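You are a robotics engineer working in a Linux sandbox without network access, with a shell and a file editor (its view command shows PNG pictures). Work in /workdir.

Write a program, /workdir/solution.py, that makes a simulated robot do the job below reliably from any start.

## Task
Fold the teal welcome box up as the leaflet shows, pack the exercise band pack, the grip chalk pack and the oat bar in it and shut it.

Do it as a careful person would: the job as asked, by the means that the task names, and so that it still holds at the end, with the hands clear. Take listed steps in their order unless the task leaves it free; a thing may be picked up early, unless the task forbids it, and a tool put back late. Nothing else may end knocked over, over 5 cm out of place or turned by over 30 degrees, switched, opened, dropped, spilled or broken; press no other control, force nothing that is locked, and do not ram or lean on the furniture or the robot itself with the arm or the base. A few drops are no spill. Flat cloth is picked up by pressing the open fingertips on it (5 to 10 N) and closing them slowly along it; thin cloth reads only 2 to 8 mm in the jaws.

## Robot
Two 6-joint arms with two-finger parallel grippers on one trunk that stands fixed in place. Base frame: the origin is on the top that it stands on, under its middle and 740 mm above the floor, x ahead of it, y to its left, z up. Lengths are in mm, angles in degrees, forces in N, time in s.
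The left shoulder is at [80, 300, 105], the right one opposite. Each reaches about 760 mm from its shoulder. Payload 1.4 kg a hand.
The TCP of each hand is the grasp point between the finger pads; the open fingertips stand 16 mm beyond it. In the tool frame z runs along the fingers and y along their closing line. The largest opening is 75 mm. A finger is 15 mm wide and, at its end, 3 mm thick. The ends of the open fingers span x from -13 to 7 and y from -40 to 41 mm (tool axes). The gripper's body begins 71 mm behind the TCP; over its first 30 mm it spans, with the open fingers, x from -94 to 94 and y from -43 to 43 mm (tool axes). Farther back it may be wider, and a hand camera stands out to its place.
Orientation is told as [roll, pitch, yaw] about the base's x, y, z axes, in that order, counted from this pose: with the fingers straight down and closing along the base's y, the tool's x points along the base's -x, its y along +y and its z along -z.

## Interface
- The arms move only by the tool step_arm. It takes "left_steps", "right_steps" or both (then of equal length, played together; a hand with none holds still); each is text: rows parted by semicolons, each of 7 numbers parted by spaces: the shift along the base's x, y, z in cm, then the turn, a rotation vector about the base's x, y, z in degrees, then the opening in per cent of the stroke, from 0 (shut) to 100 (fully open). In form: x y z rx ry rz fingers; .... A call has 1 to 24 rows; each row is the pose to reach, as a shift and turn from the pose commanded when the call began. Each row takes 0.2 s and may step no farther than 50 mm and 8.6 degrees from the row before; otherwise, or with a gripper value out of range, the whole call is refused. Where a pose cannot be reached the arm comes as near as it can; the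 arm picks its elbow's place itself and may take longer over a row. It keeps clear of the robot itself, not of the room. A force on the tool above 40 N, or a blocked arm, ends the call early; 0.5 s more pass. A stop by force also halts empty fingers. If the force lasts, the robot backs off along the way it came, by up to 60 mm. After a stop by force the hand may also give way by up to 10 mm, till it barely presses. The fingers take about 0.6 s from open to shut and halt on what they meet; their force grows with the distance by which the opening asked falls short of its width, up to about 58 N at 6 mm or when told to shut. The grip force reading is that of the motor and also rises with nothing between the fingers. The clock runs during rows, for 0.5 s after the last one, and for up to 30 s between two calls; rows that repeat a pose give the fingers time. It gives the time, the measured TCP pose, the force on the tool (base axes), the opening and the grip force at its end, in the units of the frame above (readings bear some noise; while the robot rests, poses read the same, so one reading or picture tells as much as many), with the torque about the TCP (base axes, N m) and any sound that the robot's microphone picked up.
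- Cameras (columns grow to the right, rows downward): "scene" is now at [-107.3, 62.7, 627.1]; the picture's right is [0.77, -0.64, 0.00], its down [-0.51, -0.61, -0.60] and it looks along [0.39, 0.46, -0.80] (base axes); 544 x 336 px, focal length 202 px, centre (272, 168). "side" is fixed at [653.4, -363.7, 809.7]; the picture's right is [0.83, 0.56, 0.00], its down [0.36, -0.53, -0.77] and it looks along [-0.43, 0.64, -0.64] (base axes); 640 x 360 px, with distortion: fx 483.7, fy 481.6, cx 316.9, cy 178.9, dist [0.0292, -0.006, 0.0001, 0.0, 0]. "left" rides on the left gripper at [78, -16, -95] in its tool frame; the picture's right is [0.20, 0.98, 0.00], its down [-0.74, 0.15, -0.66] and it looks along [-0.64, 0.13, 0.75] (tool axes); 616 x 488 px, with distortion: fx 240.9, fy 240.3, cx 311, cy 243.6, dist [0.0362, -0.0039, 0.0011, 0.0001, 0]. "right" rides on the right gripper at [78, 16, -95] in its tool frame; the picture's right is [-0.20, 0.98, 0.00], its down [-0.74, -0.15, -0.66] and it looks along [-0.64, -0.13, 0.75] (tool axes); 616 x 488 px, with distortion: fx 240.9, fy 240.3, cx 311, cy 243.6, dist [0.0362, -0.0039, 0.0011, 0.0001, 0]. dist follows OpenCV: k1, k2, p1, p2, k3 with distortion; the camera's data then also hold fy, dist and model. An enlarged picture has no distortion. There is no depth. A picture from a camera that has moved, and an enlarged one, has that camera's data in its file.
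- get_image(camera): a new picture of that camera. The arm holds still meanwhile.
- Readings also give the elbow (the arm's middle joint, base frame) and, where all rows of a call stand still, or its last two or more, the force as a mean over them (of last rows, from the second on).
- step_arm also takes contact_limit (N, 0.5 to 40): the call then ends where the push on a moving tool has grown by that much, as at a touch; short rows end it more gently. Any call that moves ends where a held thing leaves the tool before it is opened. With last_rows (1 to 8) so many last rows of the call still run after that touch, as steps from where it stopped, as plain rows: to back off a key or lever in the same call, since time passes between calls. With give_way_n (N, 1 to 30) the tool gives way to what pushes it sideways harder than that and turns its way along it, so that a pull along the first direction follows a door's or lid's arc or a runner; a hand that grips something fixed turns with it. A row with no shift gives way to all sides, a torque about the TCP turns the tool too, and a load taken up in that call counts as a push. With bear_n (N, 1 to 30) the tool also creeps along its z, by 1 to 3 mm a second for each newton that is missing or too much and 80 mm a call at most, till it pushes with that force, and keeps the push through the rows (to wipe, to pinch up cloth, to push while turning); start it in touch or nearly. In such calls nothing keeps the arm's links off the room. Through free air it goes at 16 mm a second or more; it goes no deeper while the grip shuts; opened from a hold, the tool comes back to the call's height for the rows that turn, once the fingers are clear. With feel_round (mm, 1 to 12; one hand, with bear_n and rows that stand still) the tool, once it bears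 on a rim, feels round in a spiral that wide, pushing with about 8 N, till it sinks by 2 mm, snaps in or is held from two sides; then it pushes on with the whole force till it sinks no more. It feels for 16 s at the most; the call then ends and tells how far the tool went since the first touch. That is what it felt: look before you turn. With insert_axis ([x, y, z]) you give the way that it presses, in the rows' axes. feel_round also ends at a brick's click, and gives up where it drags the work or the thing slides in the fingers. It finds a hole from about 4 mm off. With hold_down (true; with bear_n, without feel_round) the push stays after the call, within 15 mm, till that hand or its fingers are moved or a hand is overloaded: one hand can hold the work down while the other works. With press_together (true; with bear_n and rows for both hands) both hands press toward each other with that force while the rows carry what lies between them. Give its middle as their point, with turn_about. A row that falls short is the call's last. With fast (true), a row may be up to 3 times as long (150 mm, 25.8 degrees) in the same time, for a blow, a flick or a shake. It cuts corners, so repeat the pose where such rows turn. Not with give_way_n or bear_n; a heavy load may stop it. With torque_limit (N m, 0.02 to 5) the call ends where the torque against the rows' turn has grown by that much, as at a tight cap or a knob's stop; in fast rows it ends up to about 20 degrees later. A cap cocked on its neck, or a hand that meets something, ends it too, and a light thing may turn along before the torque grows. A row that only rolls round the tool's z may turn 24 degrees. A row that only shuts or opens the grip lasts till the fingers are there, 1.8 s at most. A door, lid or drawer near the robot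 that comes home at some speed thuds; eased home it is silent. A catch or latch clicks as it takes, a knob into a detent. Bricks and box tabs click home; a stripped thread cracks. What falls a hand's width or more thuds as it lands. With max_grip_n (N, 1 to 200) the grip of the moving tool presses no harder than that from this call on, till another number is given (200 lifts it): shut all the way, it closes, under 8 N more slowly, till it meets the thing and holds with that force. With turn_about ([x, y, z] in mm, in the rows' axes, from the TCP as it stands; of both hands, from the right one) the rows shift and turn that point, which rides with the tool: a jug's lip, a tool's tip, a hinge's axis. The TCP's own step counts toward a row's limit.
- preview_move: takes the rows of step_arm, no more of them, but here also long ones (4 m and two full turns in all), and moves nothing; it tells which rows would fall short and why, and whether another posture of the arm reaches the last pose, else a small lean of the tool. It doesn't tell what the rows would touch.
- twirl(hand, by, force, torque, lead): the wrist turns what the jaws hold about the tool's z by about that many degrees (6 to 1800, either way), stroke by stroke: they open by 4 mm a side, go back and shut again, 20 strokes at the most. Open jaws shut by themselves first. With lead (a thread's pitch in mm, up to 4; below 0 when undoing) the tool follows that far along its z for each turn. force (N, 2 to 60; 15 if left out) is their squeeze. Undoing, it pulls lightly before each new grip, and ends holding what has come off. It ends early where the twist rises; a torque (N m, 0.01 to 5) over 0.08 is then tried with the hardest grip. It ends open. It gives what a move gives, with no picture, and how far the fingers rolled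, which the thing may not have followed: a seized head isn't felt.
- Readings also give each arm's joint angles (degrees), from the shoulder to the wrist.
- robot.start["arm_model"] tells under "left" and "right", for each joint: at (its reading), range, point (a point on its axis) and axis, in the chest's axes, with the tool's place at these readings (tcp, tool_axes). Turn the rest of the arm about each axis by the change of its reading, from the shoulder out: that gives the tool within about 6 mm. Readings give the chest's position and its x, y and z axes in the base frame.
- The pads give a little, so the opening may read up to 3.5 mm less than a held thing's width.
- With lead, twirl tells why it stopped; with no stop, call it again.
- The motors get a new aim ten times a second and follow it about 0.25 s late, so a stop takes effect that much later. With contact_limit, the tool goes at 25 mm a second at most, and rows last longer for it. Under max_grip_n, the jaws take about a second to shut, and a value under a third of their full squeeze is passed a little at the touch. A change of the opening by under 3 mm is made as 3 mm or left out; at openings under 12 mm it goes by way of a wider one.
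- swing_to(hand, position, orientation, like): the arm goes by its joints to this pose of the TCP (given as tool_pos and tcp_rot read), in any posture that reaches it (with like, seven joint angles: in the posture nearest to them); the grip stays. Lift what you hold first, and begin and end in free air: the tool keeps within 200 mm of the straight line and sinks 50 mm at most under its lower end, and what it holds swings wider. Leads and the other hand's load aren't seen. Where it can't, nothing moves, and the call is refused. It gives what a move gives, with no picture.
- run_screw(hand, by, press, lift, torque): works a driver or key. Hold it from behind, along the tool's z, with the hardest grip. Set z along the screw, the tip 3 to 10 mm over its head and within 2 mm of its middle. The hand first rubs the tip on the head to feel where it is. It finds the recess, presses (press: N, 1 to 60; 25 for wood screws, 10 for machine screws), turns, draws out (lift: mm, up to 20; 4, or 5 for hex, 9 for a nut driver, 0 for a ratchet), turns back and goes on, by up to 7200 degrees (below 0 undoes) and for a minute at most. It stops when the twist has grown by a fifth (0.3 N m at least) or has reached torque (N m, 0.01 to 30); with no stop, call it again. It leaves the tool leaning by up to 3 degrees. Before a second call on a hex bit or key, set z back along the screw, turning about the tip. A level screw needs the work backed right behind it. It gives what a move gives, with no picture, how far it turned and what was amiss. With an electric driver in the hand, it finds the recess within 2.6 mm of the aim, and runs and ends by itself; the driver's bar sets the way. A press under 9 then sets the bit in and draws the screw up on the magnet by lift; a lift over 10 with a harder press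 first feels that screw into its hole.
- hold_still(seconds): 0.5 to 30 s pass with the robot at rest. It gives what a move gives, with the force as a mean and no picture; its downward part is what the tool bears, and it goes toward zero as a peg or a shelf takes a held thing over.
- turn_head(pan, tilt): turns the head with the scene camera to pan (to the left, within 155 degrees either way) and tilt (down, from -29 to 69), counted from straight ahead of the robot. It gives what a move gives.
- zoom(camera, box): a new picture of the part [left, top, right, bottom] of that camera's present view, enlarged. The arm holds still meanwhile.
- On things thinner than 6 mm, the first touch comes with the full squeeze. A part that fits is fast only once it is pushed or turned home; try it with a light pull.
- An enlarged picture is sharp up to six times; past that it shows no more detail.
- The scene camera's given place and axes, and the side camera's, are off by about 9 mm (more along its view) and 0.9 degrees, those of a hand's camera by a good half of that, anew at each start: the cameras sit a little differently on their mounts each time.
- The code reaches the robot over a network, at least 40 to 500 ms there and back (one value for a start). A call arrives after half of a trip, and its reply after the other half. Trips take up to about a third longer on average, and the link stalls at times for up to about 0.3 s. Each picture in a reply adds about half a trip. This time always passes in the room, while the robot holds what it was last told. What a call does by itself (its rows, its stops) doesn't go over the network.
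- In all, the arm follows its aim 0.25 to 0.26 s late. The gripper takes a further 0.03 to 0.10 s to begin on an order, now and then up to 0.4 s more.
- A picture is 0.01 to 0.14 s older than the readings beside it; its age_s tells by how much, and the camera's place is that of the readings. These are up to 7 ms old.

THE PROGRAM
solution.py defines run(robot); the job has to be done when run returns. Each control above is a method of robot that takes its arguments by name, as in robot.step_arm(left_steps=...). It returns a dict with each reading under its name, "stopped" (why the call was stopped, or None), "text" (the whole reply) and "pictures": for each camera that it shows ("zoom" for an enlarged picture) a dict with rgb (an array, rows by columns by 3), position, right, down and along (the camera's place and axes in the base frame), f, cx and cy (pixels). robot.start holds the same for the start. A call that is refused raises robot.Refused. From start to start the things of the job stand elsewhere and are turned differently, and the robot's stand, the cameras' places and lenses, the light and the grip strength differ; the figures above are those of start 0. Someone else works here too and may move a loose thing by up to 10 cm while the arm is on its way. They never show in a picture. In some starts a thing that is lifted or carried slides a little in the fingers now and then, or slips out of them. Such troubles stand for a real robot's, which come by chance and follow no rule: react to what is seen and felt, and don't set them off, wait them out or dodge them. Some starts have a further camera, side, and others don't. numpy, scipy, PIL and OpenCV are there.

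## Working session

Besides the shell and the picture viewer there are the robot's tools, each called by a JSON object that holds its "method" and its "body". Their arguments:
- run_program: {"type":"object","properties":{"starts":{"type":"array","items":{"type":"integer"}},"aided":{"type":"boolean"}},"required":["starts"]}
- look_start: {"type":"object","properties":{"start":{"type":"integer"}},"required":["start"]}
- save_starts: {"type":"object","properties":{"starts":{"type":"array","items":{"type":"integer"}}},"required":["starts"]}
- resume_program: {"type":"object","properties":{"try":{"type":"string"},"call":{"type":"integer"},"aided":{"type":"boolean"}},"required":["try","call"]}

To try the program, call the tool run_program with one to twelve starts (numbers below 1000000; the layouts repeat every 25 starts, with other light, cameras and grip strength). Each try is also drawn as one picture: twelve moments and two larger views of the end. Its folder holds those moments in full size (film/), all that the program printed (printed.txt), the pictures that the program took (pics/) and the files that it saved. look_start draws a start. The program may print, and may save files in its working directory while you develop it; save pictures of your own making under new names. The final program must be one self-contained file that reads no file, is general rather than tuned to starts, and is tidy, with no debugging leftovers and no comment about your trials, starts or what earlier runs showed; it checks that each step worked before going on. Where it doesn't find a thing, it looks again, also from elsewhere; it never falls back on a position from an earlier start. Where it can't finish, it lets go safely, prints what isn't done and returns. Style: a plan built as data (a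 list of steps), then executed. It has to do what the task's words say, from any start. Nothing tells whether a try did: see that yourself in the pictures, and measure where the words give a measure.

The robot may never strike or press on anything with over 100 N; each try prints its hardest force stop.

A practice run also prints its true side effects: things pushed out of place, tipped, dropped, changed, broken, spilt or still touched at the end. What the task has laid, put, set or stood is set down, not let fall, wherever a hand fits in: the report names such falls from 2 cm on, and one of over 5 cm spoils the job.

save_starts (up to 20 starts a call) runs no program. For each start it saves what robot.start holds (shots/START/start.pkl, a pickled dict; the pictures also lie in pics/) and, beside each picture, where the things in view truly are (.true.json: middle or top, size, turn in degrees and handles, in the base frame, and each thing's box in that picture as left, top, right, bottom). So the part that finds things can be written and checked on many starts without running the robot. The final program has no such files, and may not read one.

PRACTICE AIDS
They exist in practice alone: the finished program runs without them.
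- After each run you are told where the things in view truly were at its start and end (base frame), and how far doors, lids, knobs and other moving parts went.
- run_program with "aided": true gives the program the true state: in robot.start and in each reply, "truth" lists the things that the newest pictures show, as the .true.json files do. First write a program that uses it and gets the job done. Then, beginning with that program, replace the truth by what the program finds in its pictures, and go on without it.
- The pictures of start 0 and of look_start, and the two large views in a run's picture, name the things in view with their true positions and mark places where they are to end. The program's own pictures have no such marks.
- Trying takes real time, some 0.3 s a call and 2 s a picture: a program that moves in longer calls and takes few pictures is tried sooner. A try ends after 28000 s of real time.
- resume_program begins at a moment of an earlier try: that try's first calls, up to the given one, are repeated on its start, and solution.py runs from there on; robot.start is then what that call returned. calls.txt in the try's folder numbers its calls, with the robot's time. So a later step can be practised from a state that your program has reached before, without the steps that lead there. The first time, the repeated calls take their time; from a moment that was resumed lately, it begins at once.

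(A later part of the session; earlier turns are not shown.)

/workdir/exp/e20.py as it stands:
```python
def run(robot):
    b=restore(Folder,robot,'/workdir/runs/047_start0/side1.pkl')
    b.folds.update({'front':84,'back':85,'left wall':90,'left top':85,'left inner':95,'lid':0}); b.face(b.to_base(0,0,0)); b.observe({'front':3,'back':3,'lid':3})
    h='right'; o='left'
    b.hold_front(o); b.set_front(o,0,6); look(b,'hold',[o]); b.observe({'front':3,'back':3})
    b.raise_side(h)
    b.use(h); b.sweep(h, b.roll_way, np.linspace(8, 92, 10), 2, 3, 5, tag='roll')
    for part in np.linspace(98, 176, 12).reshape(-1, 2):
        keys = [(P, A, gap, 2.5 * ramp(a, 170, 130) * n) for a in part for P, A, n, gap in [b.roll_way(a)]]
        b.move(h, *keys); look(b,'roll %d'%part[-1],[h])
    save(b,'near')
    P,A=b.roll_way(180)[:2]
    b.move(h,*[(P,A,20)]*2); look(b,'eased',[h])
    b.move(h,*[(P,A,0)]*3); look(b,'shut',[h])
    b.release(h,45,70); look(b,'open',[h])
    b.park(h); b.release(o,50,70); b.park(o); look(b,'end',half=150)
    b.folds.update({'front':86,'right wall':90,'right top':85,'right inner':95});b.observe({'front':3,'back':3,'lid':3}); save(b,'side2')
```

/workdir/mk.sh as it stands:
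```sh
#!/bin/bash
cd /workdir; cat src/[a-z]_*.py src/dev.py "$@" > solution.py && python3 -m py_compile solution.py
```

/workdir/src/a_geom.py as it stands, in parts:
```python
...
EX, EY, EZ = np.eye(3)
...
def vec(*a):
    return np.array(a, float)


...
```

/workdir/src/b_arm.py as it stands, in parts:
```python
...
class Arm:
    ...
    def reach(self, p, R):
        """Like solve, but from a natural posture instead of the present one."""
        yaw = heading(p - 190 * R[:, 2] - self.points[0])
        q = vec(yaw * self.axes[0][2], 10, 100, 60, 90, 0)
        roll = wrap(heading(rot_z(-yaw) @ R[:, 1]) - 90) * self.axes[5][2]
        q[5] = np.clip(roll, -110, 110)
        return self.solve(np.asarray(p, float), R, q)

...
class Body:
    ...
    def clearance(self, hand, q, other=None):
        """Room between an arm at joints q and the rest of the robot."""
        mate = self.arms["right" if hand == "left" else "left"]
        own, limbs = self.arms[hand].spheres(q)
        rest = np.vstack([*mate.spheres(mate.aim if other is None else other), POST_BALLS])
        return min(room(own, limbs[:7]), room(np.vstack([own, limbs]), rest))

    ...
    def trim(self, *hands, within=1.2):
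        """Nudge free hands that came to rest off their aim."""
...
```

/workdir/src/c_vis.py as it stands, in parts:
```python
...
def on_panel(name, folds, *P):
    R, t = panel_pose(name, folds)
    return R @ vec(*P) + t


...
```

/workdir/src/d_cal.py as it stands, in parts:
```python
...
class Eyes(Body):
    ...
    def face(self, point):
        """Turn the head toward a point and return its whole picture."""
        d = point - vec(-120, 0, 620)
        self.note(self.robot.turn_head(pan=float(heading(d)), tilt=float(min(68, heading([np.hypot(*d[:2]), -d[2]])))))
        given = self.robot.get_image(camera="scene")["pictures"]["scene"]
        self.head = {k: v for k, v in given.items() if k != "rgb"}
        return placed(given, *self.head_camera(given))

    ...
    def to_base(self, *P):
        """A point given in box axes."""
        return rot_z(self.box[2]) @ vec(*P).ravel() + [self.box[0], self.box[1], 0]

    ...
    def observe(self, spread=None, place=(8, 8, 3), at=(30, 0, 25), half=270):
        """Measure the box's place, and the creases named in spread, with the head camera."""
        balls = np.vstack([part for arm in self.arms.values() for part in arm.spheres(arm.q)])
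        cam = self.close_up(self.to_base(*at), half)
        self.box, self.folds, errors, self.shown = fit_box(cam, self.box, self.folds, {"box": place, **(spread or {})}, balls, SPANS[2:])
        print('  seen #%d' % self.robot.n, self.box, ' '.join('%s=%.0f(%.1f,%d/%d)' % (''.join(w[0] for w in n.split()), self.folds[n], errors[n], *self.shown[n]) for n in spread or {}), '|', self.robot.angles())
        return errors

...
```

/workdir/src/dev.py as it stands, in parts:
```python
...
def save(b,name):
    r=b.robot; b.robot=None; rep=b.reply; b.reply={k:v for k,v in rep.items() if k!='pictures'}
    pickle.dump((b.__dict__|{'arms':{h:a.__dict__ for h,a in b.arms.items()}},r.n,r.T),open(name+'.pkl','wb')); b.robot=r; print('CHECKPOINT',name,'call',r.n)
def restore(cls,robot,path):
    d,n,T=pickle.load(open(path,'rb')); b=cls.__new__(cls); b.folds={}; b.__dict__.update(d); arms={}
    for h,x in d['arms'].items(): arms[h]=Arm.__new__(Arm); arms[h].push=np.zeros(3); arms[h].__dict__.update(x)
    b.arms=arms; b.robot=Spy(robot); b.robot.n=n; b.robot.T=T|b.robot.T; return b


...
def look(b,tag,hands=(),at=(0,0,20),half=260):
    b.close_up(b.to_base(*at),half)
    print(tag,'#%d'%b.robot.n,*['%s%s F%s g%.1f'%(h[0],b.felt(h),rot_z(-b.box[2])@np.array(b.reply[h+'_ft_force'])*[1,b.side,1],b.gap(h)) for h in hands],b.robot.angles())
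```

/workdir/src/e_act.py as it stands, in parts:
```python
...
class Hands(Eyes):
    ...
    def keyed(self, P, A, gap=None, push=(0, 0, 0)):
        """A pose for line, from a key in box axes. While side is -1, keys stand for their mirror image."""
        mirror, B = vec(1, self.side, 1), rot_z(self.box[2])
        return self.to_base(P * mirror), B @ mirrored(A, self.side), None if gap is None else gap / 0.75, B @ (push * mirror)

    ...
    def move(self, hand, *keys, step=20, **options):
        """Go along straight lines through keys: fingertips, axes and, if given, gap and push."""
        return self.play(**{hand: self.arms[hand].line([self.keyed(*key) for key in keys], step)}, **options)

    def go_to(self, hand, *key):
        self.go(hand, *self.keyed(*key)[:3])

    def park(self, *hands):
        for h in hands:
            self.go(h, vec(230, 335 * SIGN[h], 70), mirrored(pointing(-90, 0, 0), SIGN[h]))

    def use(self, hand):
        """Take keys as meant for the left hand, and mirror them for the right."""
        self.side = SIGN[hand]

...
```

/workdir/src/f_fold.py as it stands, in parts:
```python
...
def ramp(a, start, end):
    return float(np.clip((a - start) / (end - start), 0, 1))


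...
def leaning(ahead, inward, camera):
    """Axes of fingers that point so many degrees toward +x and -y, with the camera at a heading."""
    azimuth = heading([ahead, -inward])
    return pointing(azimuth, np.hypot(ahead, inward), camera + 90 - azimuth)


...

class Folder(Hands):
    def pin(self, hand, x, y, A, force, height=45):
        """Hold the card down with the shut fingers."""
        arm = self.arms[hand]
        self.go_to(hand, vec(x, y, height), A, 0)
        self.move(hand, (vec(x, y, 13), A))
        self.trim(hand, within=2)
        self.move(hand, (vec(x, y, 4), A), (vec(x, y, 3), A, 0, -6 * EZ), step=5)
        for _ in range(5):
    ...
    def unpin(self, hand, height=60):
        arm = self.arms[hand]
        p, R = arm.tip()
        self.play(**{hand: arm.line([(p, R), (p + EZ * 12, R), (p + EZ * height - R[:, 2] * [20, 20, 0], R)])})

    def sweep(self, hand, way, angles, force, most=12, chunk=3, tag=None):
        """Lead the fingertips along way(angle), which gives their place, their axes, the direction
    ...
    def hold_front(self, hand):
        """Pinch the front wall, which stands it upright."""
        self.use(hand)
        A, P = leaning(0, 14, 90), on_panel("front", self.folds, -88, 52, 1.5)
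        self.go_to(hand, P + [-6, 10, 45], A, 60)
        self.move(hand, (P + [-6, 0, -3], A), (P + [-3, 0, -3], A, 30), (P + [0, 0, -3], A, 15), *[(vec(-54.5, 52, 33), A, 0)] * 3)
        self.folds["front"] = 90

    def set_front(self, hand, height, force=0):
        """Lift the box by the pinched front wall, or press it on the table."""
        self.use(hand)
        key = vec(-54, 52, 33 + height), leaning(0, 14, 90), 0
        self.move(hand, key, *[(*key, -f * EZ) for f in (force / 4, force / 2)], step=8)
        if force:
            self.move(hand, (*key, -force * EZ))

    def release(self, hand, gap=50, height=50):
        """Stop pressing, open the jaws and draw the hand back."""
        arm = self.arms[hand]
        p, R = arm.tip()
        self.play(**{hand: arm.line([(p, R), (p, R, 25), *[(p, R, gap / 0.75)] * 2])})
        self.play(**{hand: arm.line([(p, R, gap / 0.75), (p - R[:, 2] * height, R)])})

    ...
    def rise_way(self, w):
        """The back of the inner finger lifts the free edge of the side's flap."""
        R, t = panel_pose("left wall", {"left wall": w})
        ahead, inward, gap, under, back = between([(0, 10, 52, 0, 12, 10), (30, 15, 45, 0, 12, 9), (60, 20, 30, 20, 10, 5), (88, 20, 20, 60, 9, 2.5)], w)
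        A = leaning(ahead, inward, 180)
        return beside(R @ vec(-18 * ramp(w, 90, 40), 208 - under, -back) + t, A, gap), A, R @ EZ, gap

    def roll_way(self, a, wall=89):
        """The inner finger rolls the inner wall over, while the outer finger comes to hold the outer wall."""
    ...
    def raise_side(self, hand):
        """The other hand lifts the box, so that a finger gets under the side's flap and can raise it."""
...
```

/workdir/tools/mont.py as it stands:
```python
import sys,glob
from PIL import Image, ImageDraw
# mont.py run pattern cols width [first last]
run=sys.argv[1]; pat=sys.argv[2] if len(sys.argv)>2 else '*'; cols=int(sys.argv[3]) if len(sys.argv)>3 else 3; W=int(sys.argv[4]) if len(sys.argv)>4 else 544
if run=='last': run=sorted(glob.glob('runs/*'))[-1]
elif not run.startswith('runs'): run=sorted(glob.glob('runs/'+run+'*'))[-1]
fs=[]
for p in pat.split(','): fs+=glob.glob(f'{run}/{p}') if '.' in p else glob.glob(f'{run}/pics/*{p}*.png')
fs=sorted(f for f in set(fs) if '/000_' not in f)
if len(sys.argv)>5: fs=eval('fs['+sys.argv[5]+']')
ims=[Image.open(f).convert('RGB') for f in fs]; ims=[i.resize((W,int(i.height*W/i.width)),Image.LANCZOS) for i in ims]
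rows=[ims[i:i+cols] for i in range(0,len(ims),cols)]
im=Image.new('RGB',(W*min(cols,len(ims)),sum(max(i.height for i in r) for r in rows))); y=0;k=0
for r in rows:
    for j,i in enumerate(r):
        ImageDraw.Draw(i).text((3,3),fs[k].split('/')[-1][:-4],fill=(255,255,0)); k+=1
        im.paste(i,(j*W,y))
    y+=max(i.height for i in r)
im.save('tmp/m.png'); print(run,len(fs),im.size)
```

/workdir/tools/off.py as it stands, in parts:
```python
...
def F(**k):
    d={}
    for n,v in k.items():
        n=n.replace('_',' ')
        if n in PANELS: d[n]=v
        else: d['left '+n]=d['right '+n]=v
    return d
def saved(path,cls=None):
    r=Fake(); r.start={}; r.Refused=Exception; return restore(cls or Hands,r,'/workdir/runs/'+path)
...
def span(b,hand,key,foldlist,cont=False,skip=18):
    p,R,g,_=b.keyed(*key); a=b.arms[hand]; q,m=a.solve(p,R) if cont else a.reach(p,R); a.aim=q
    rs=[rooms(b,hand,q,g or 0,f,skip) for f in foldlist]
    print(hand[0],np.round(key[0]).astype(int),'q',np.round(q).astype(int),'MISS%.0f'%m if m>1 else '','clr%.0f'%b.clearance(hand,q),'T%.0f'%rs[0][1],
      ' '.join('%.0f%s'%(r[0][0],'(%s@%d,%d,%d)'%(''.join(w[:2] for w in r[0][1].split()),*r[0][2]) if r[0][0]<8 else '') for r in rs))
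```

View /workdir/tmp/m.png

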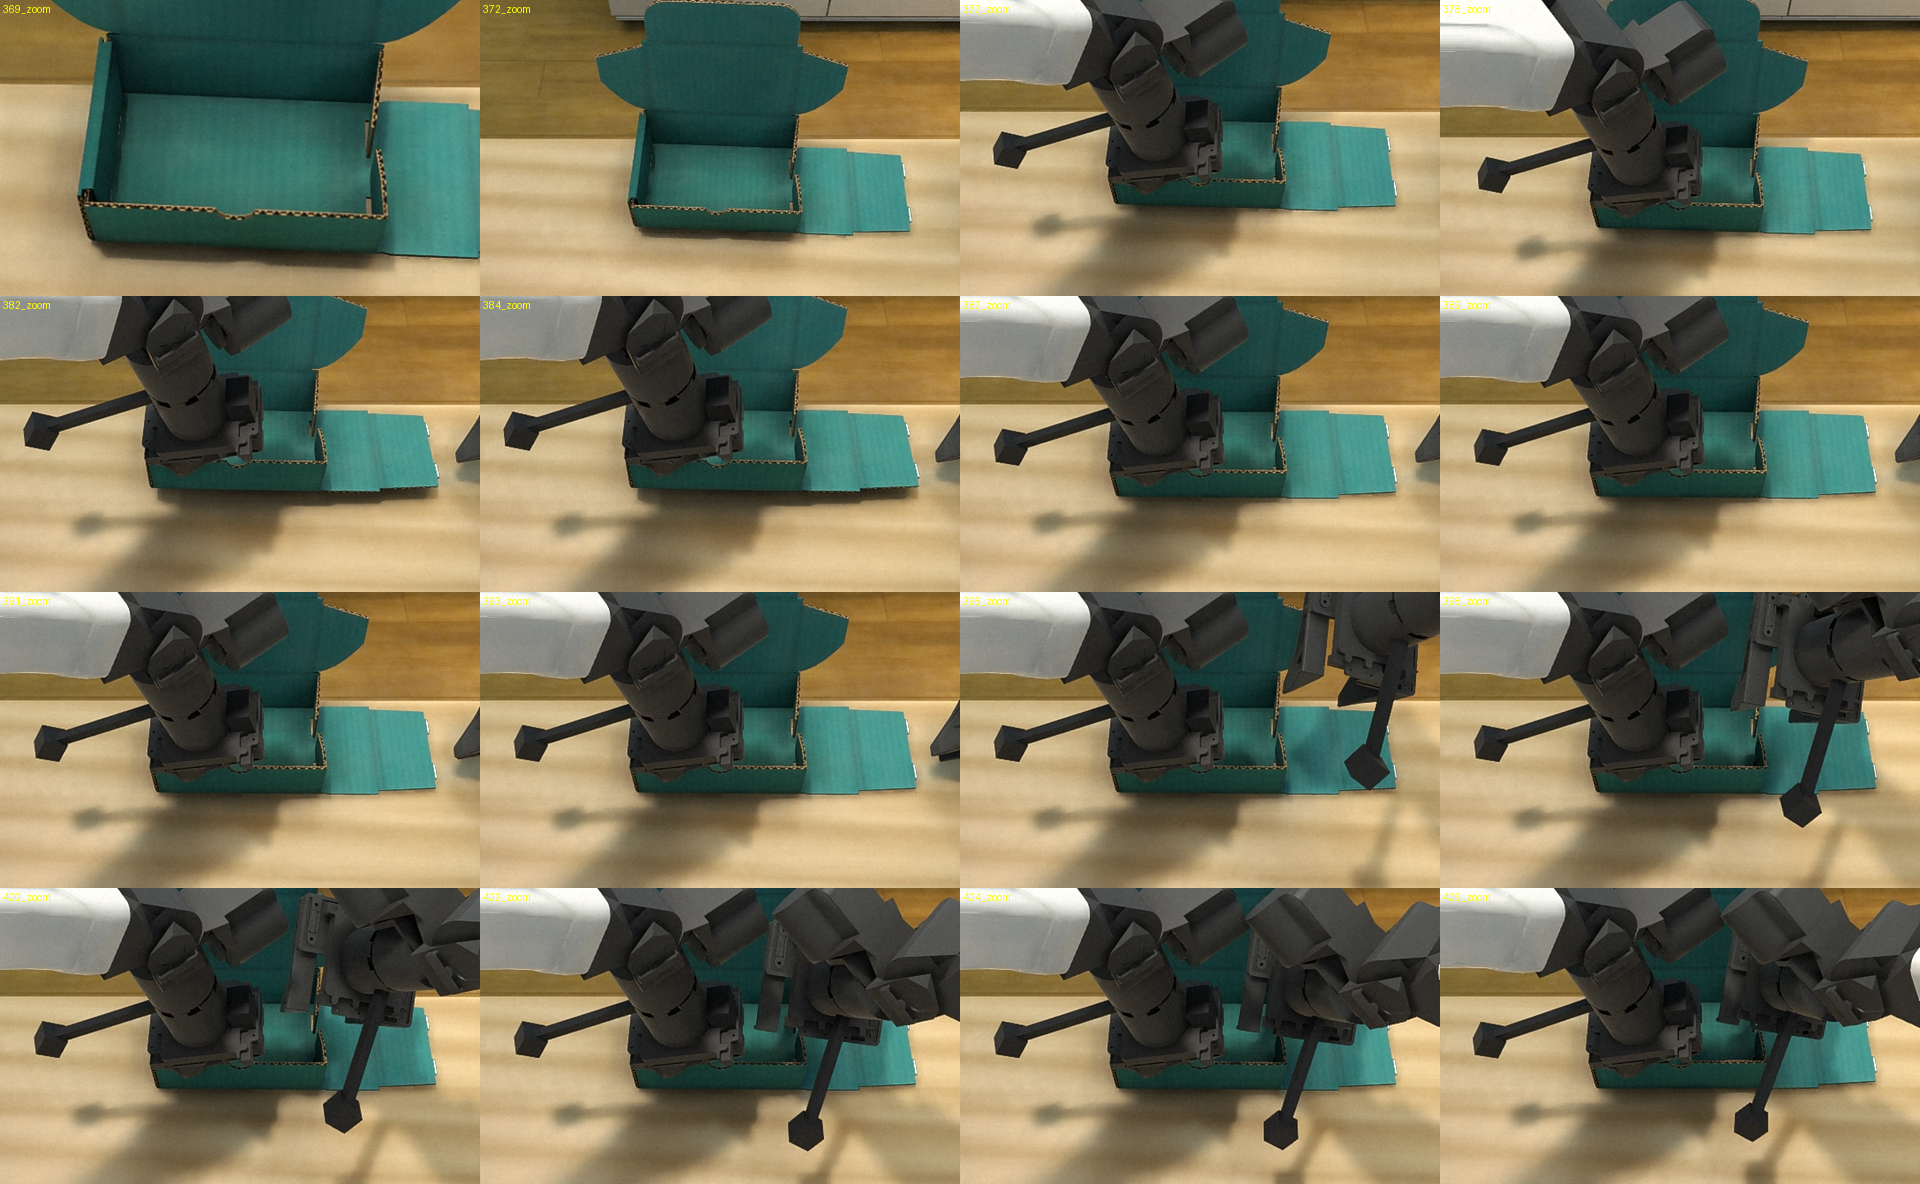

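```bash
cd /workdir; cat > tmp/t2.py <<'E'
exec(open('/workdir/tools/off.py').read())
b=saved('047_start0/side1.pkl',Folder); print(b.box,b.folds)
b.box=vec(268.7,-3.1,-2.6)
def clr(h,P,A):
    b.use(h); a=b.arms[h]; q,m=a.reach(*b.keyed(P,A)[:2]); a.aim=q; return q,m,b.clearance(h,q)
print('failed pose',clr('right',vec(-18,225,15),leaning(10,52,180)),clr('right',vec(-18,223,35),leaning(10,52,180)))
for ah in (10,0,-10):
  for cam in (180,160,140,200,220):
    print(ah,cam,[(int(c),int(q[2]),int(m)) for P in (vec(-18,232,30),vec(-18,227,5),vec(-18,197,5),vec(-18,187,46)) for q,m,c in [clr('right',P,leaning(ah,50,cam))]])
for inw,y,ah in ((14,52,0),(24,55,0),(30,55,0),(36,55,0),(30,55,10)):
    clr('left',vec(-54,y,33),leaning(ah,inw,90)); b.use('right')
    print(inw,y,ah,b.arms['left'].aim,[int(clr('right',*b.roll_way(a)[:2])[2]) for a in (45,70,92,105,120,140,160,180)])
E
python3 tmp/t2.py
```

```text
[274.   -3.2  -2.9] {'front': np.float64(82.97966951457536), 'back': 90, 'lid': np.float64(0.858482506451533), 'tuck': np.float64(0.8649115695783092), 'left back ear': np.float64(93.5563179410193), 'left front ear': np.float64(94.73870436526484), 'right back ear': np.float64(95.0), 'right front ear': np.float64(94.1404433519659), 'left wall': np.float64(80.89691671374716), 'left top': np.float64(65.09240828991071), 'left inner': np.float64(21.28222733833499)}
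failed pose (array([-20.3,  -0.5, 143.9,  43.5,  39.9, -23.5]), np.float64(0.02580659067871399), np.float64(-7.624079035049)) (array([-19.7,  -4.3, 141.7,  48.7,  39.8, -22.5]), np.float64(0.026041678454102647), np.float64(-15.616835564210383))
10 180 [(-14, 141, 0), (-4, 145, 0), (-1, 149, 0), (-8, 144, 0)]
10 160 [(8, 141, 0), (13, 145, 0), (6, 150, 0), (-5, 144, 0)]
10 140 [(38, 143, 0), (39, 147, 0), (28, 151, 0), (16, 145, 0)]
10 200 [(-14, 141, 0), (-11, 145, 0), (0, 149, 0), (9, 145, 0)]
10 220 [(1, 142, 0), (4, 146, 0), (20, 150, 0), (30, 147, 0)]
0 180 [(2, 134, 0), (5, 137, 0), (5, 140, 0), (5, 136, 0)]
0 160 [(19, 134, 0), (27, 137, 0), (20, 141, 0), (7, 136, 0)]
0 140 [(48, 135, 0), (53, 139, 0), (42, 142, 0), (28, 137, 0)]
0 200 [(0, 134, 0), (4, 137, 0), (11, 141, 0), (16, 138, 0)]
0 220 [(14, 135, 0), (17, 138, 0), (31, 142, 0), (39, 139, 0)]
-10 180 [(17, 126, 0), (23, 129, 0), (20, 132, 0), (16, 129, 0)]
-10 160 [(36, 127, 0), (39, 129, 0), (32, 132, 0), (24, 128, 0)]
-10 140 [(61, 127, 0), (67, 131, 0), (57, 133, 0), (43, 129, 0)]
-10 200 [(13, 127, 0), (17, 130, 0), (24, 133, 0), (26, 130, 0)]
-10 220 [(25, 129, 0), (30, 131, 0), (41, 134, 0), (44, 132, 0)]
14 52 0 [ 55.    5.3 115.8  49.9  81.5 -36.3] [38, 28, 21, 14, 5, -1, -6, -11]
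24 55 0 [ 50.6  -2.1 124.9  41.   74.3 -38.9] [71, 54, 40, 34, 30, 28, 27, 21]
30 55 0 [ 47.8  -5.8 129.9  35.7  69.6 -40.1] [82, 64, 51, 45, 41, 39, 39, 40]
36 55 0 [ 44.9  -9.  134.8  30.2  64.5 -41. ] [93, 75, 62, 56, 50, 47, 47, 48]
30 55 10 [ 53.4 -12.1 136.8  27.5  79.6 -35.7] [81, 63, 50, 45, 41, 40, 36, 29]
```

```bash
cd /workdir; python3 - <<'E'
s=open('/workdir/src/f_fold.py').read()
s=s.replace("leaning(0, 14, 90), on_panel(\"front\", self.folds, -88, 52, 1.5)","FRONT_GRIP, on_panel(\"front\", self.folds, -88, 53, 1.5)")
s=s.replace("P + [-6, 10, 45], A, 60)","P + [-6, 0, 0] - A[:, 2] * 50, A, 60)").replace("(vec(-54.5, 52, 33), A, 0)","(vec(-54.5, 53, 33), A, 0)")
s=s.replace("vec(-54, 52, 33 + height), leaning(0, 14, 90), 0","vec(-54, 53, 33 + height), FRONT_GRIP, 0")
s=s.replace("class Folder(Hands):","FRONT_GRIP = leaning(0, 28, 90)\n\n\nclass Folder(Hands):")
s=s.replace("[(0, 10, 52, 0, 12, 10), (30, 15, 45, 0, 12, 9), (60, 20, 30, 20, 10, 5)","[(0, -10, 50, 0, 12, 10), (30, -5, 45, 0, 12, 9), (60, 10, 30, 20, 10, 5)")
open('/workdir/src/f_fold.py','w').write(s)
E
cat > tmp/t1.py <<'E'
exec(open('/workdir/tools/off.py').read())
b=saved('047_start0/side1.pkl',Folder); b.box=vec(268.7,-3.1,-2.6)
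base=F(front=90,back=85,front_ear=90,back_ear=90)|{'left wall':90,'left top':90,'left inner':90}
b.use('left'); span(b,'left',(vec(-58,53,30),FRONT_GRIP,60),[base]); span(b,'left',(vec(-54,53,33),FRONT_GRIP,4),[base])
b.use('right')
P,A=b.rise_way(8)[:2]; print(P)
span(b,'right',(P+[0,35,25],A,0),[base]); span(b,'right',(P+[0,30,0],A,0),[base])
for w in (8,20,30,45,60,75,92):
    P,A,n,g=b.rise_way(w); span(b,'right',(P,A,g),[base|{'right wall':w}],True,8)
for a in (8,30,60,92,120,150,180):
    P,A,n,g=b.roll_way(a); span(b,'right',(P,A,g),[base|{'right wall':90,'right top':min(90,.62*a),'right inner':a-min(90,.62*a)}],True)
b.use('left')
for lean in ((20,0,90),(20,0,120),(20,0,135),(30,0,180),(10,10,90)): span(b,'left',(vec(-5,84,62),leaning(*lean),0),[base])
E
python3 tmp/t1.py
```

```text
l [-58  53  30] q [ 50  -5 129  36  72 -39]  clr108 T46 4(lein@7,42,-36)
l [-54  53  33] q [ 49  -4 128  37  71 -39]  clr112 T49 0(fr@-4,-2,-22)
[-18.  196.5   5.4]
r [-18 232  30] q [-15  12 128  62  48 -23]  clr16 T36 53
r [-18 227   5] q [-14  15 131  54  47 -22]  clr20 T11 33
r [-18 197   5] q [ -7  13 134  48  45 -13]  clr18 T7 -1(riin@-7,4,-16)
r [-18 193  28] q [ -5   5 133  51  46  -9]  clr16 T30 -1(riin@-7,4,-16)
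r [-18 187  46] q [ -3   0 132  52  47  -5]  clr15 T49 1(riin@-7,4,-16)
r [-16 175  69] q [  4 -13 133  50  55   8]  clr27 T71 1(riin@-15,9,-10)
r [-10 157  88] q [ 15 -21 131  48  66  21]  clr54 T89 1(riin@-4,14,-10)
r [ -4 141  98] q [ 25 -23 128  46  77  30]  clr79 T95 2(riin@7,24,-10)
r [  2 117 102] q [ 35 -21 125  44  87  38]  clr107 T97 2(riin@7,34,-10)
r [  1 116 101] q [ 36 -22 127  43  89  39]  clr108 T106 11
r [ 0 98 96] q [ 42 -22 129  38  94  43]  clr89 T99 14
r [-3 80 79] q [ 49 -21 132  31 102  48]  clr66 T82 16
r [-4 71 55] q [ 55 -18 136  26 109  52]  clr46 T59 15
r [-6 68 36] q [ 57 -13 135  25 112  54]  clr36 T44 7(riwa@7,-25,-22)
r [-6 74 20] q [ 58  -9 136  25 115  55]  clr35 T31 3(riwa@7,-16,-22)
r [-7 85 15] q [ 59  -6 133  30 118  57]  clr32 T29 -1(riin@-5,4,-36)
l [-5 84 62] q [ 59   5 113  53 106 -35]  clr-30 T81 20
l [-5 84 62] q [ 55   6 110  54 106  -9]  clr-5 T80 18
l [-5 84 62] q [ 53   6 110  54 105   4]  clr8 T79 7(tu@-93,45,-79)
l [-5 84 62] q [ 52  -4 121  45 112  46]  clr21 T78 17
l [-5 84 62] q [ 50   2 113  53  91 -42]  clr24 T81 21
```

```bash
cd /workdir; sed -i 's/A\[:, 2\] \* 50, A, 60)/A[:, 2] * 50, A, 44)/; s/-88, 53, 1.5/-88, 51, 1.5/; s/vec(-54.5, 53, 33)/vec(-54.5, 51, 33)/; s/vec(-54, 53, 33 + height)/vec(-54, 51, 33 + height)/' src/f_fold.py
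cat > exp/e20.py <<'E'
def run(robot):
    b=restore(Folder,robot,'/workdir/runs/047_start0/side1.pkl')
    b.folds.update({'front':84,'back':85,'left wall':90,'left top':85,'left inner':95,'lid':0}); b.face(b.to_base(0,0,0)); b.observe({'front':3,'back':3,'lid':3})
    look(b,'tabs',at=(0,80,5),half=70)
    b.use('left'); A=leaning(20,0,90)
    b.go_to('left',vec(-15,82,95),A,0); b.move('left',(vec(-3,82,70),A)); b.trim('left')
    for f in (4,9,15):
        b.move('left',(vec(-3,82,61),A,0,-f*EZ),step=5); look(b,'press',['left'])
    b.unpin('left',40); b.park('left'); look(b,'tabs',at=(0,80,5),half=70); b.observe({'front':3,'back':3,'lid':3})
    h='right'; o='left'
    b.hold_front(o); b.set_front(o,0,6); look(b,'hold',[o]); b.observe({'front':3,'back':3})
    b.raise_side(h)
    b.use(h); b.sweep(h, b.roll_way, np.linspace(8, 92, 10), 2, 3, 5, tag='roll')
    for part in np.linspace(98, 176, 12).reshape(-1, 2):
        keys = [(P, A, gap, 2.5 * ramp(a, 170, 130) * n) for a in part for P, A, n, gap in [b.roll_way(a)]]
        b.move(h, *keys); look(b,'roll %d'%part[-1],[h])
    save(b,'near')
    P,A=b.roll_way(180)[:2]
    b.release(h,45,70); look(b,'open',[h])
    b.park(h); b.release(o,44,70); b.park(o); look(b,'end',half=150)
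    b.folds.update({'front':86,'right wall':90,'right top':85,'right inner':95});b.observe({'front':3,'back':3,'lid':3}); save(b,'side2')
E
./mk.sh exp/e20.py
```

```text
(no output)
```

{"method": "resume_program", "body": {"try": "047_start0", "call": 321, "aided": true}}

```text
start 0: the program ran to its end; ended at 581 s after 70 calls; force stops 0; side effects: none; picture: runs/049_start0/film.png
truly, at the start (base frame, mm): teal welcome box middle [217.0, 220.0, 2.0], turned 87.0 degrees; exercise band pack middle [54.0, 572.0, 17.0], turned 91.0 degrees; teal welcome box inside top [213.0, 220.0, 3.0], turned 87.0 degrees; grip chalk pack middle [143.0, 567.0, 17.0], turned 87.0 degrees; oat bar middle [228.0, 563.0, 16.0], turned 84.0 degrees; teal welcome box right front ear middle [304.0, 323.0, 2.0], turned to -0.0 degrees (shut 90.0, open 0.0); teal welcome box front wall middle [299.0, 215.0, 2.0], turned to 0.0 degrees (shut 90.0, open 0.0); teal welcome box right outer wall middle [223.0, 337.0, 2.0], turned to -0.0 degrees (shut 90.0, open 0.0); teal welcome box right wall top middle [225.0, 369.0, 2.0], turned to 0.0 degrees (shut 90.0, open 0.0); teal welcome box right inner wall middle [227.0, 401.0, 2.0], turned to 0.0 degrees (shut 90.0, open 0.0); teal welcome box left front ear middle [292.0, 106.0, 2.0], turned to -0.0 degrees (shut 90.0, open 0.0); teal welcome box right back ear middle [141.0, 333.0, 2.0], turned to 0.0 degrees (shut 90.0, open 0.0); teal welcome box left outer wall middle [210.0, 102.0, 2.0], turned to -0.0 degrees (shut 90.0, open 0.0); teal welcome box back wall middle [133.0, 225.0, 2.0], turned to -0.0 degrees (shut 90.0, open 0.0); teal welcome box left wall top middle [208.0, 70.0, 2.0], turned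 to 0.0 degrees (shut 90.0, open 0.0); teal welcome box left inner wall middle [206.0, 38.0, 2.0], turned to 0.0 degrees (shut 90.0, open 0.0)
truly, at the end (base frame, mm): teal welcome box middle [274.0, 12.0, 2.0], turned -89.0 degrees; exercise band pack middle [54.0, 572.0, 17.0], turned 91.0 degrees; teal welcome box inside top [278.0, 12.0, 3.0], turned -89.0 degrees; oat bar middle [228.0, 563.0, 16.0], turned 84.0 degrees; teal welcome box right lid wing middle [333.0, -85.0, 113.0], turned to 0.0 degrees (shut 90.0, open 0.0); teal welcome box right inner wall middle [278.0, -169.0, 2.0], turned to 0.2 degrees (shut 90.0, open 0.0); teal welcome box right wall top middle [278.0, -138.0, 2.0], turned to 0.2 degrees (shut 90.0, open 0.0); teal welcome box right front ear middle [246.0, -78.0, 29.0], turned to 79.7 degrees (shut 90.0, open 0.0); teal welcome box right outer wall middle [277.0, -105.0, 2.0], turned to 0.0 degrees (shut 90.0, open 0.0); teal welcome box right back ear middle [307.0, -70.0, 30.0], turned to 95.6 degrees (shut 90.0, open 0.0); teal welcome box left wall top middle [272.0, 97.0, 60.0], turned to 87.1 degrees (shut 90.0, open 0.0); teal welcome box left outer wall middle [272.0, 101.0, 31.0], turned to 89.5 degrees (shut 90.0, open 0.0); teal welcome box left lid wing middle [328.0, 112.0, 113.0], turned to 0.0 degrees (shut 90.0, open 0.0); teal welcome box left inner wall middle [272.0, 93.0, 31.0], turned to 92.2 degrees (shut 90.0, open 0.0); welcome box board middle [148.0, 567.0, 4.0], turned 87.0 degrees; teal welcome box tuck flap middle [332.0, 14.0, 190.0], turned to 1.0 degrees (shut 90.0, open 0.0)
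truly, parts that move: teal welcome box right front ear turns from 90 (shut) to 0 (open) degrees: -0 at the start, -0 to 92.6 on the way, 79.7 at the end; teal welcome box front wall turns from 90 (shut) to 0 (open) degrees: 0 at the start, 0 to 90.6 on the way, 90.6 at the end; teal welcome box right outer wall turns from 90 (shut) to 0 (open) degrees: -0 at the start, -0 to 5.6 on the way, 0 at the end; teal welcome box right wall top turns from 90 (shut) to 0 (open) degrees: 0 at the start, 0 to 6.3 on the way, 0.2 at the end; teal welcome box right inner wall turns from 90 (shut) to 0 (open) degrees: 0 at the start, 0 to 5.9 on the way, 0.2 at the end; teal welcome box left front ear turns from 90 (shut) to 0 (open) degrees: -0 at the start, -0 to 89.9 on the way, 89.4 at the end; teal welcome box right back ear turns from 90 (shut) to 0 (open) degrees: 0 at the start, 0 to 95.6 on the way, 95.6 at the end; teal welcome box left outer wall turns from 90 (shut) to 0 (open) degrees: -0 at the start, -0 to 90.4 on the way, 89.5 at the end
358 r[-19.5 193.8  26.5] F[2.  5.  0.3] g0.0 box 273,14,2 y2 t0 bw=88 fw=91 lbe?=90 lfe?=89 liw=92 low=90 lwt=87 rbe=96 rfe=93 riw=6 row=6 rwt=6
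rise 28 f1.2 lag-30.0 #360 r[-17.5 181.9  73.3] F[-0.5  0.2 -1.4] g0.0 box 273,13,2 y2 t0 bw=88 fw=91 lbe?=90 lfe?=89 liw=92 low=90 lwt=87 rbe?=96 rfe=93
rise 49 f0.0 lag-24.0 #362 r[ -8.8 164.  104.4] F[-0.2  1.  -1. ] g13.1 box 274,13,2 y2 t0 bw=88 fw=91 lbe?=90 lfe?=89 liw=92 low=90 lwt=87 rbe?=96 rfe=93
rise 70 f0.0 lag-17.2 #364 r[ -2.8 137.6 124.5] F[-0.2  1.3 -1. ] g35.5 box 274,13,2 y2 t0 bw=88 fw=91 lbe?=90 lfe?=89 liw=92 low=90 lwt=87 rbe=96 rfe=93
rise 92 f0.0 lag-6.8 #366 r[  4.9 108.8 130.8] F[-1.7  1.4 -1.4] g58.2 box 274,13,2 y2 t0 bw=88 fw=91 lbe?=90 lfe?=89 liw=92 low=90 lwt=87 rbe=96 rfe=93
roll 45 f2.0 lag7.0 #368 r[ -7.5  80.6 104.9] F[ 1.4 -0.4  2. ] g61.4 box 274,13,2 y2 t0 bw=88 fw=91 lbe?=90 lfe?=89 liw=92 low=90 lwt=87 rbe=96 rfe=93
roll 92 f3.0 lag4.9 #370 r[-18.7  80.8  60.5] F[0.1 0.4 0.8] g67.5 box 274,13,2 y1 t0 bw=88 fw=91 lbe?=90 lfe?=89 liw=92 low=90 lwt=87 rbe=96 rfe=92
roll 105 #372 r[-16.3  79.3  52.9] F[-1.1  3.4 -1.5] g60.8 box 274,13,2 y1 t0 bw=88 fw=91 lbe?=90 lfe?=89 liw=92 low=90 lwt=87 rbe=96 rfe=92
roll 119 #374 r[-12.   75.4  51.2] F[-1.2  3.1  0. ] g51.8 box 274,13,2 y1 t0 bw=88 fw=91 lbe?=90 lfe?=89 liw=92 low=90 lwt=87 rbe=96 rfe=92
roll 133 #376 r[-14.5  84.7  37. ] F[0.2 0.3 1.1] g43.8 box 274,13,2 y1 t0 bw=88 fw=91 lbe?=90 lfe?=89 liw=92 low=90 lwt=87 rbe=96 rfe=92
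roll 147 #378 r[-14.7  87.9  32. ] F[0.  0.5 1.1] g33.9 box 274,13,2 y1 t0 bw=88 fw=91 lbe?=90 lfe?=89 liw=92 low=90 lwt=87 rbe=96 rfe=85
roll 161 #380 r[-8.9 78.2 39.5] F[-0.9  2.8 -0.8] g23.0 box 274,13,2 y1 t0 bw=88 fw=91 lbe?=90 lfe?=89 liw=92 low=90 lwt=87 rbe=96 rfe=75
roll 176 #382 r[-8.8 78.6 39.6] F[-0.7  2.7 -1.4] g12.2 box 274,13,2 y1 t0 bw=88 fw=91 lbe?=90 lfe?=89 liw=92 low=90 lwt=87 rbe=96 rfe=77
CHECKPOINT near call 382
open #385 r[-37.3  70.5 128.6] F[ 0.6  0.1 -1.7] g45.1 box 274,12,2 y1 t0 bw=88 fw=91 lbe?=90 lfe?=89 liw=92 low=90 lwt=87 rbe=96 rfe=80
  TEXT 386 right hand out of reach, approached as far as the arm can: row 9 (row 9: joint 4 at its end (1 is at the shoulder); short by 24.0 mm and 3.0 degrees)
end #390 box 274,12,2 y1 t0 bw?=88 fw?=91 lbe?=90 lfe?=89 liw=92 low=90 lwt=87 rbe=96 rfe=80
  seen #391 [271.3  10.2   0.8] f=90(0.4,79/89) b=90(0.5,0/0) l=-1(0.7,2/4) | box 274,12,2 y1 t0 bw?=88 fw?=91 lbe?=90 lfe?=89 liw=92 low=90 lwt=87 rbe=96 rfe=80
CHECKPOINT side2 call 391
```

```bash
cd /workdir; head -22 runs/049_start0/printed.txt | cut -c1-220; python3 tools/mont.py 049 zoom 5 384
```

```text
  seen #324 [271.2  -2.5  -3.1] f=84(0.3,74/77) b=86(0.5,1/6) l=-1(0.7,2/4) | box 274,0,2 y-2 t0 bw?=85 fw?=84 lbe?=90 lfe=90 liw=104 low=90 lwt=75 rbe=96 rfe=93
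tabs #325 box 274,0,2 y-2 t0 bw?=85 fw?=84 lbe?=90 lfe=90 liw=104 low=90 lwt=75 rbe=96 rfe=93
  SOUND 331 heard: click, click
press #332 l[-7.5 80.1 61. ] F[-1.7 -0.7  9.5] g0.0 box 275,0,2 y-2 t0 bw=87 fw=86 lbe?=90 lfe=90 liw=97 low=90 lwt=82 rbe=96 rfe=93
press #334 l[-7.9 79.2 60.9] F[-2.3  0.2 13.9] g0.0 box 275,0,2 y-2 t0 bw=88 fw=88 lbe?=90 lfe?=90 liw=95 low=90 lwt=84 rbe=96 rfe=93
press #336 l[-8.6 78.7 59.8] F[-1.4  0.2 19.7] g0.0 box 275,0,2 y-2 t0 bw=88 fw=88 lbe?=90 lfe?=90 liw=92 low=90 lwt=88 rbe=96 rfe=93
tabs #339 box 274,-1,2 y-2 t0 bw?=88 fw?=88 lbe?=90 lfe=89 liw=92 low=90 lwt=87 rbe=96 rfe=93
  seen #340 [271.1  -2.7  -3.1] f=87(0.3,78/81) b=89(0.5,2/4) l=-0(0.7,2/4) | box 274,-1,2 y-2 t0 bw?=88 fw=88 lbe?=90 lfe?=89 liw=92 low=90 lwt=87 rbe=96 rfe=93
hold #345 l[-55.2  51.6  32.5] F[-2.9  0.3  5.1] g2.6 box 273,-2,2 y-2 t0 bw=88 fw=90 lbe?=90 lfe?=89 liw=92 low=90 lwt=87 rbe=96 rfe=93
  seen #346 [270.   -4.1  -2.6] f=90(0.4,64/65) b=89(0.1,0/4) | box 273,-2,2 y-2 t0 bw=88 fw=90 lbe?=90 lfe?=89 liw=92 low=90 lwt=87 rbe=96 rfe=93
before #353 r[-19.7 221.2  30. ] F[ 1.7  0.7 -0.3] g0.0 box 275,0,29 y0 t1 bw=88 fw=90 lbe?=90 lfe?=89 liw=92 low=90 lwt=87 rbe=96 rfe=93
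under #355 r[-22.7 195.   27.2] F[ 3.2  3.3 -1.2] g0.0 box 272,15,23 y1 t4 bw=88 fw=90 lbe?=90 lfe?=89 liw=92 low=90 lwt=87 rbe=96 rfe=93 riw=3 row=5 rwt=3
down #358 r[-19.5 193.8  26.5] F[2.  5.  0.3] g0.0 box 273,14,2 y2 t0 bw=88 fw=91 lbe?=90 lfe?=89 liw=92 low=90 lwt=87 rbe=96 rfe=93 riw=6 row=6 rwt=6
rise 28 f1.2 lag-30.0 #360 r[-17.5 181.9  73.3] F[-0.5  0.2 -1.4] g0.0 box 273,13,2 y2 t0 bw=88 fw=91 lbe?=90 lfe?=89 liw=92 low=90 lwt=87 rbe?=96 rfe=93
rise 49 f0.0 lag-24.0 #362 r[ -8.8 164.  104.4] F[-0.2  1.  -1. ] g13.1 box 274,13,2 y2 t0 bw=88 fw=91 lbe?=90 lfe?=89 liw=92 low=90 lwt=87 rbe?=96 rfe=93
rise 70 f0.0 lag-17.2 #364 r[ -2.8 137.6 124.5] F[-0.2  1.3 -1. ] g35.5 box 274,13,2 y2 t0 bw=88 fw=91 lbe?=90 lfe?=89 liw=92 low=90 lwt=87 rbe=96 rfe=93
rise 92 f0.0 lag-6.8 #366 r[  4.9 108.8 130.8] F[-1.7  1.4 -1.4] g58.2 box 274,13,2 y2 t0 bw=88 fw=91 lbe?=90 lfe?=89 liw=92 low=90 lwt=87 rbe=96 rfe=93
roll 45 f2.0 lag7.0 #368 r[ -7.5  80.6 104.9] F[ 1.4 -0.4  2. ] g61.4 box 274,13,2 y2 t0 bw=88 fw=91 lbe?=90 lfe?=89 liw=92 low=90 lwt=87 rbe=96 rfe=93
roll 92 f3.0 lag4.9 #370 r[-18.7  80.8  60.5] F[0.1 0.4 0.8] g67.5 box 274,13,2 y1 t0 bw=88 fw=91 lbe?=90 lfe?=89 liw=92 low=90 lwt=87 rbe=96 rfe=92
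roll 105 #372 r[-16.3  79.3  52.9] F[-1.1  3.4 -1.5] g60.8 box 274,13,2 y1 t0 bw=88 fw=91 lbe?=90 lfe?=89 liw=92 low=90 lwt=87 rbe=96 rfe=92
roll 119 #374 r[-12.   75.4  51.2] F[-1.2  3.1  0. ] g51.8 box 274,13,2 y1 t0 bw=88 fw=91 lbe?=90 lfe?=89 liw=92 low=90 lwt=87 rbe=96 rfe=92
roll 133 #376 r[-14.5  84.7  37. ] F[0.2 0.3 1.1] g43.8 box 274,13,2 y1 t0 bw=88 fw=91 lbe?=90 lfe?=89 liw=92 low=90 lwt=87 rbe=96 rfe=92
runs/049_start0 28 (1920, 1422)
```

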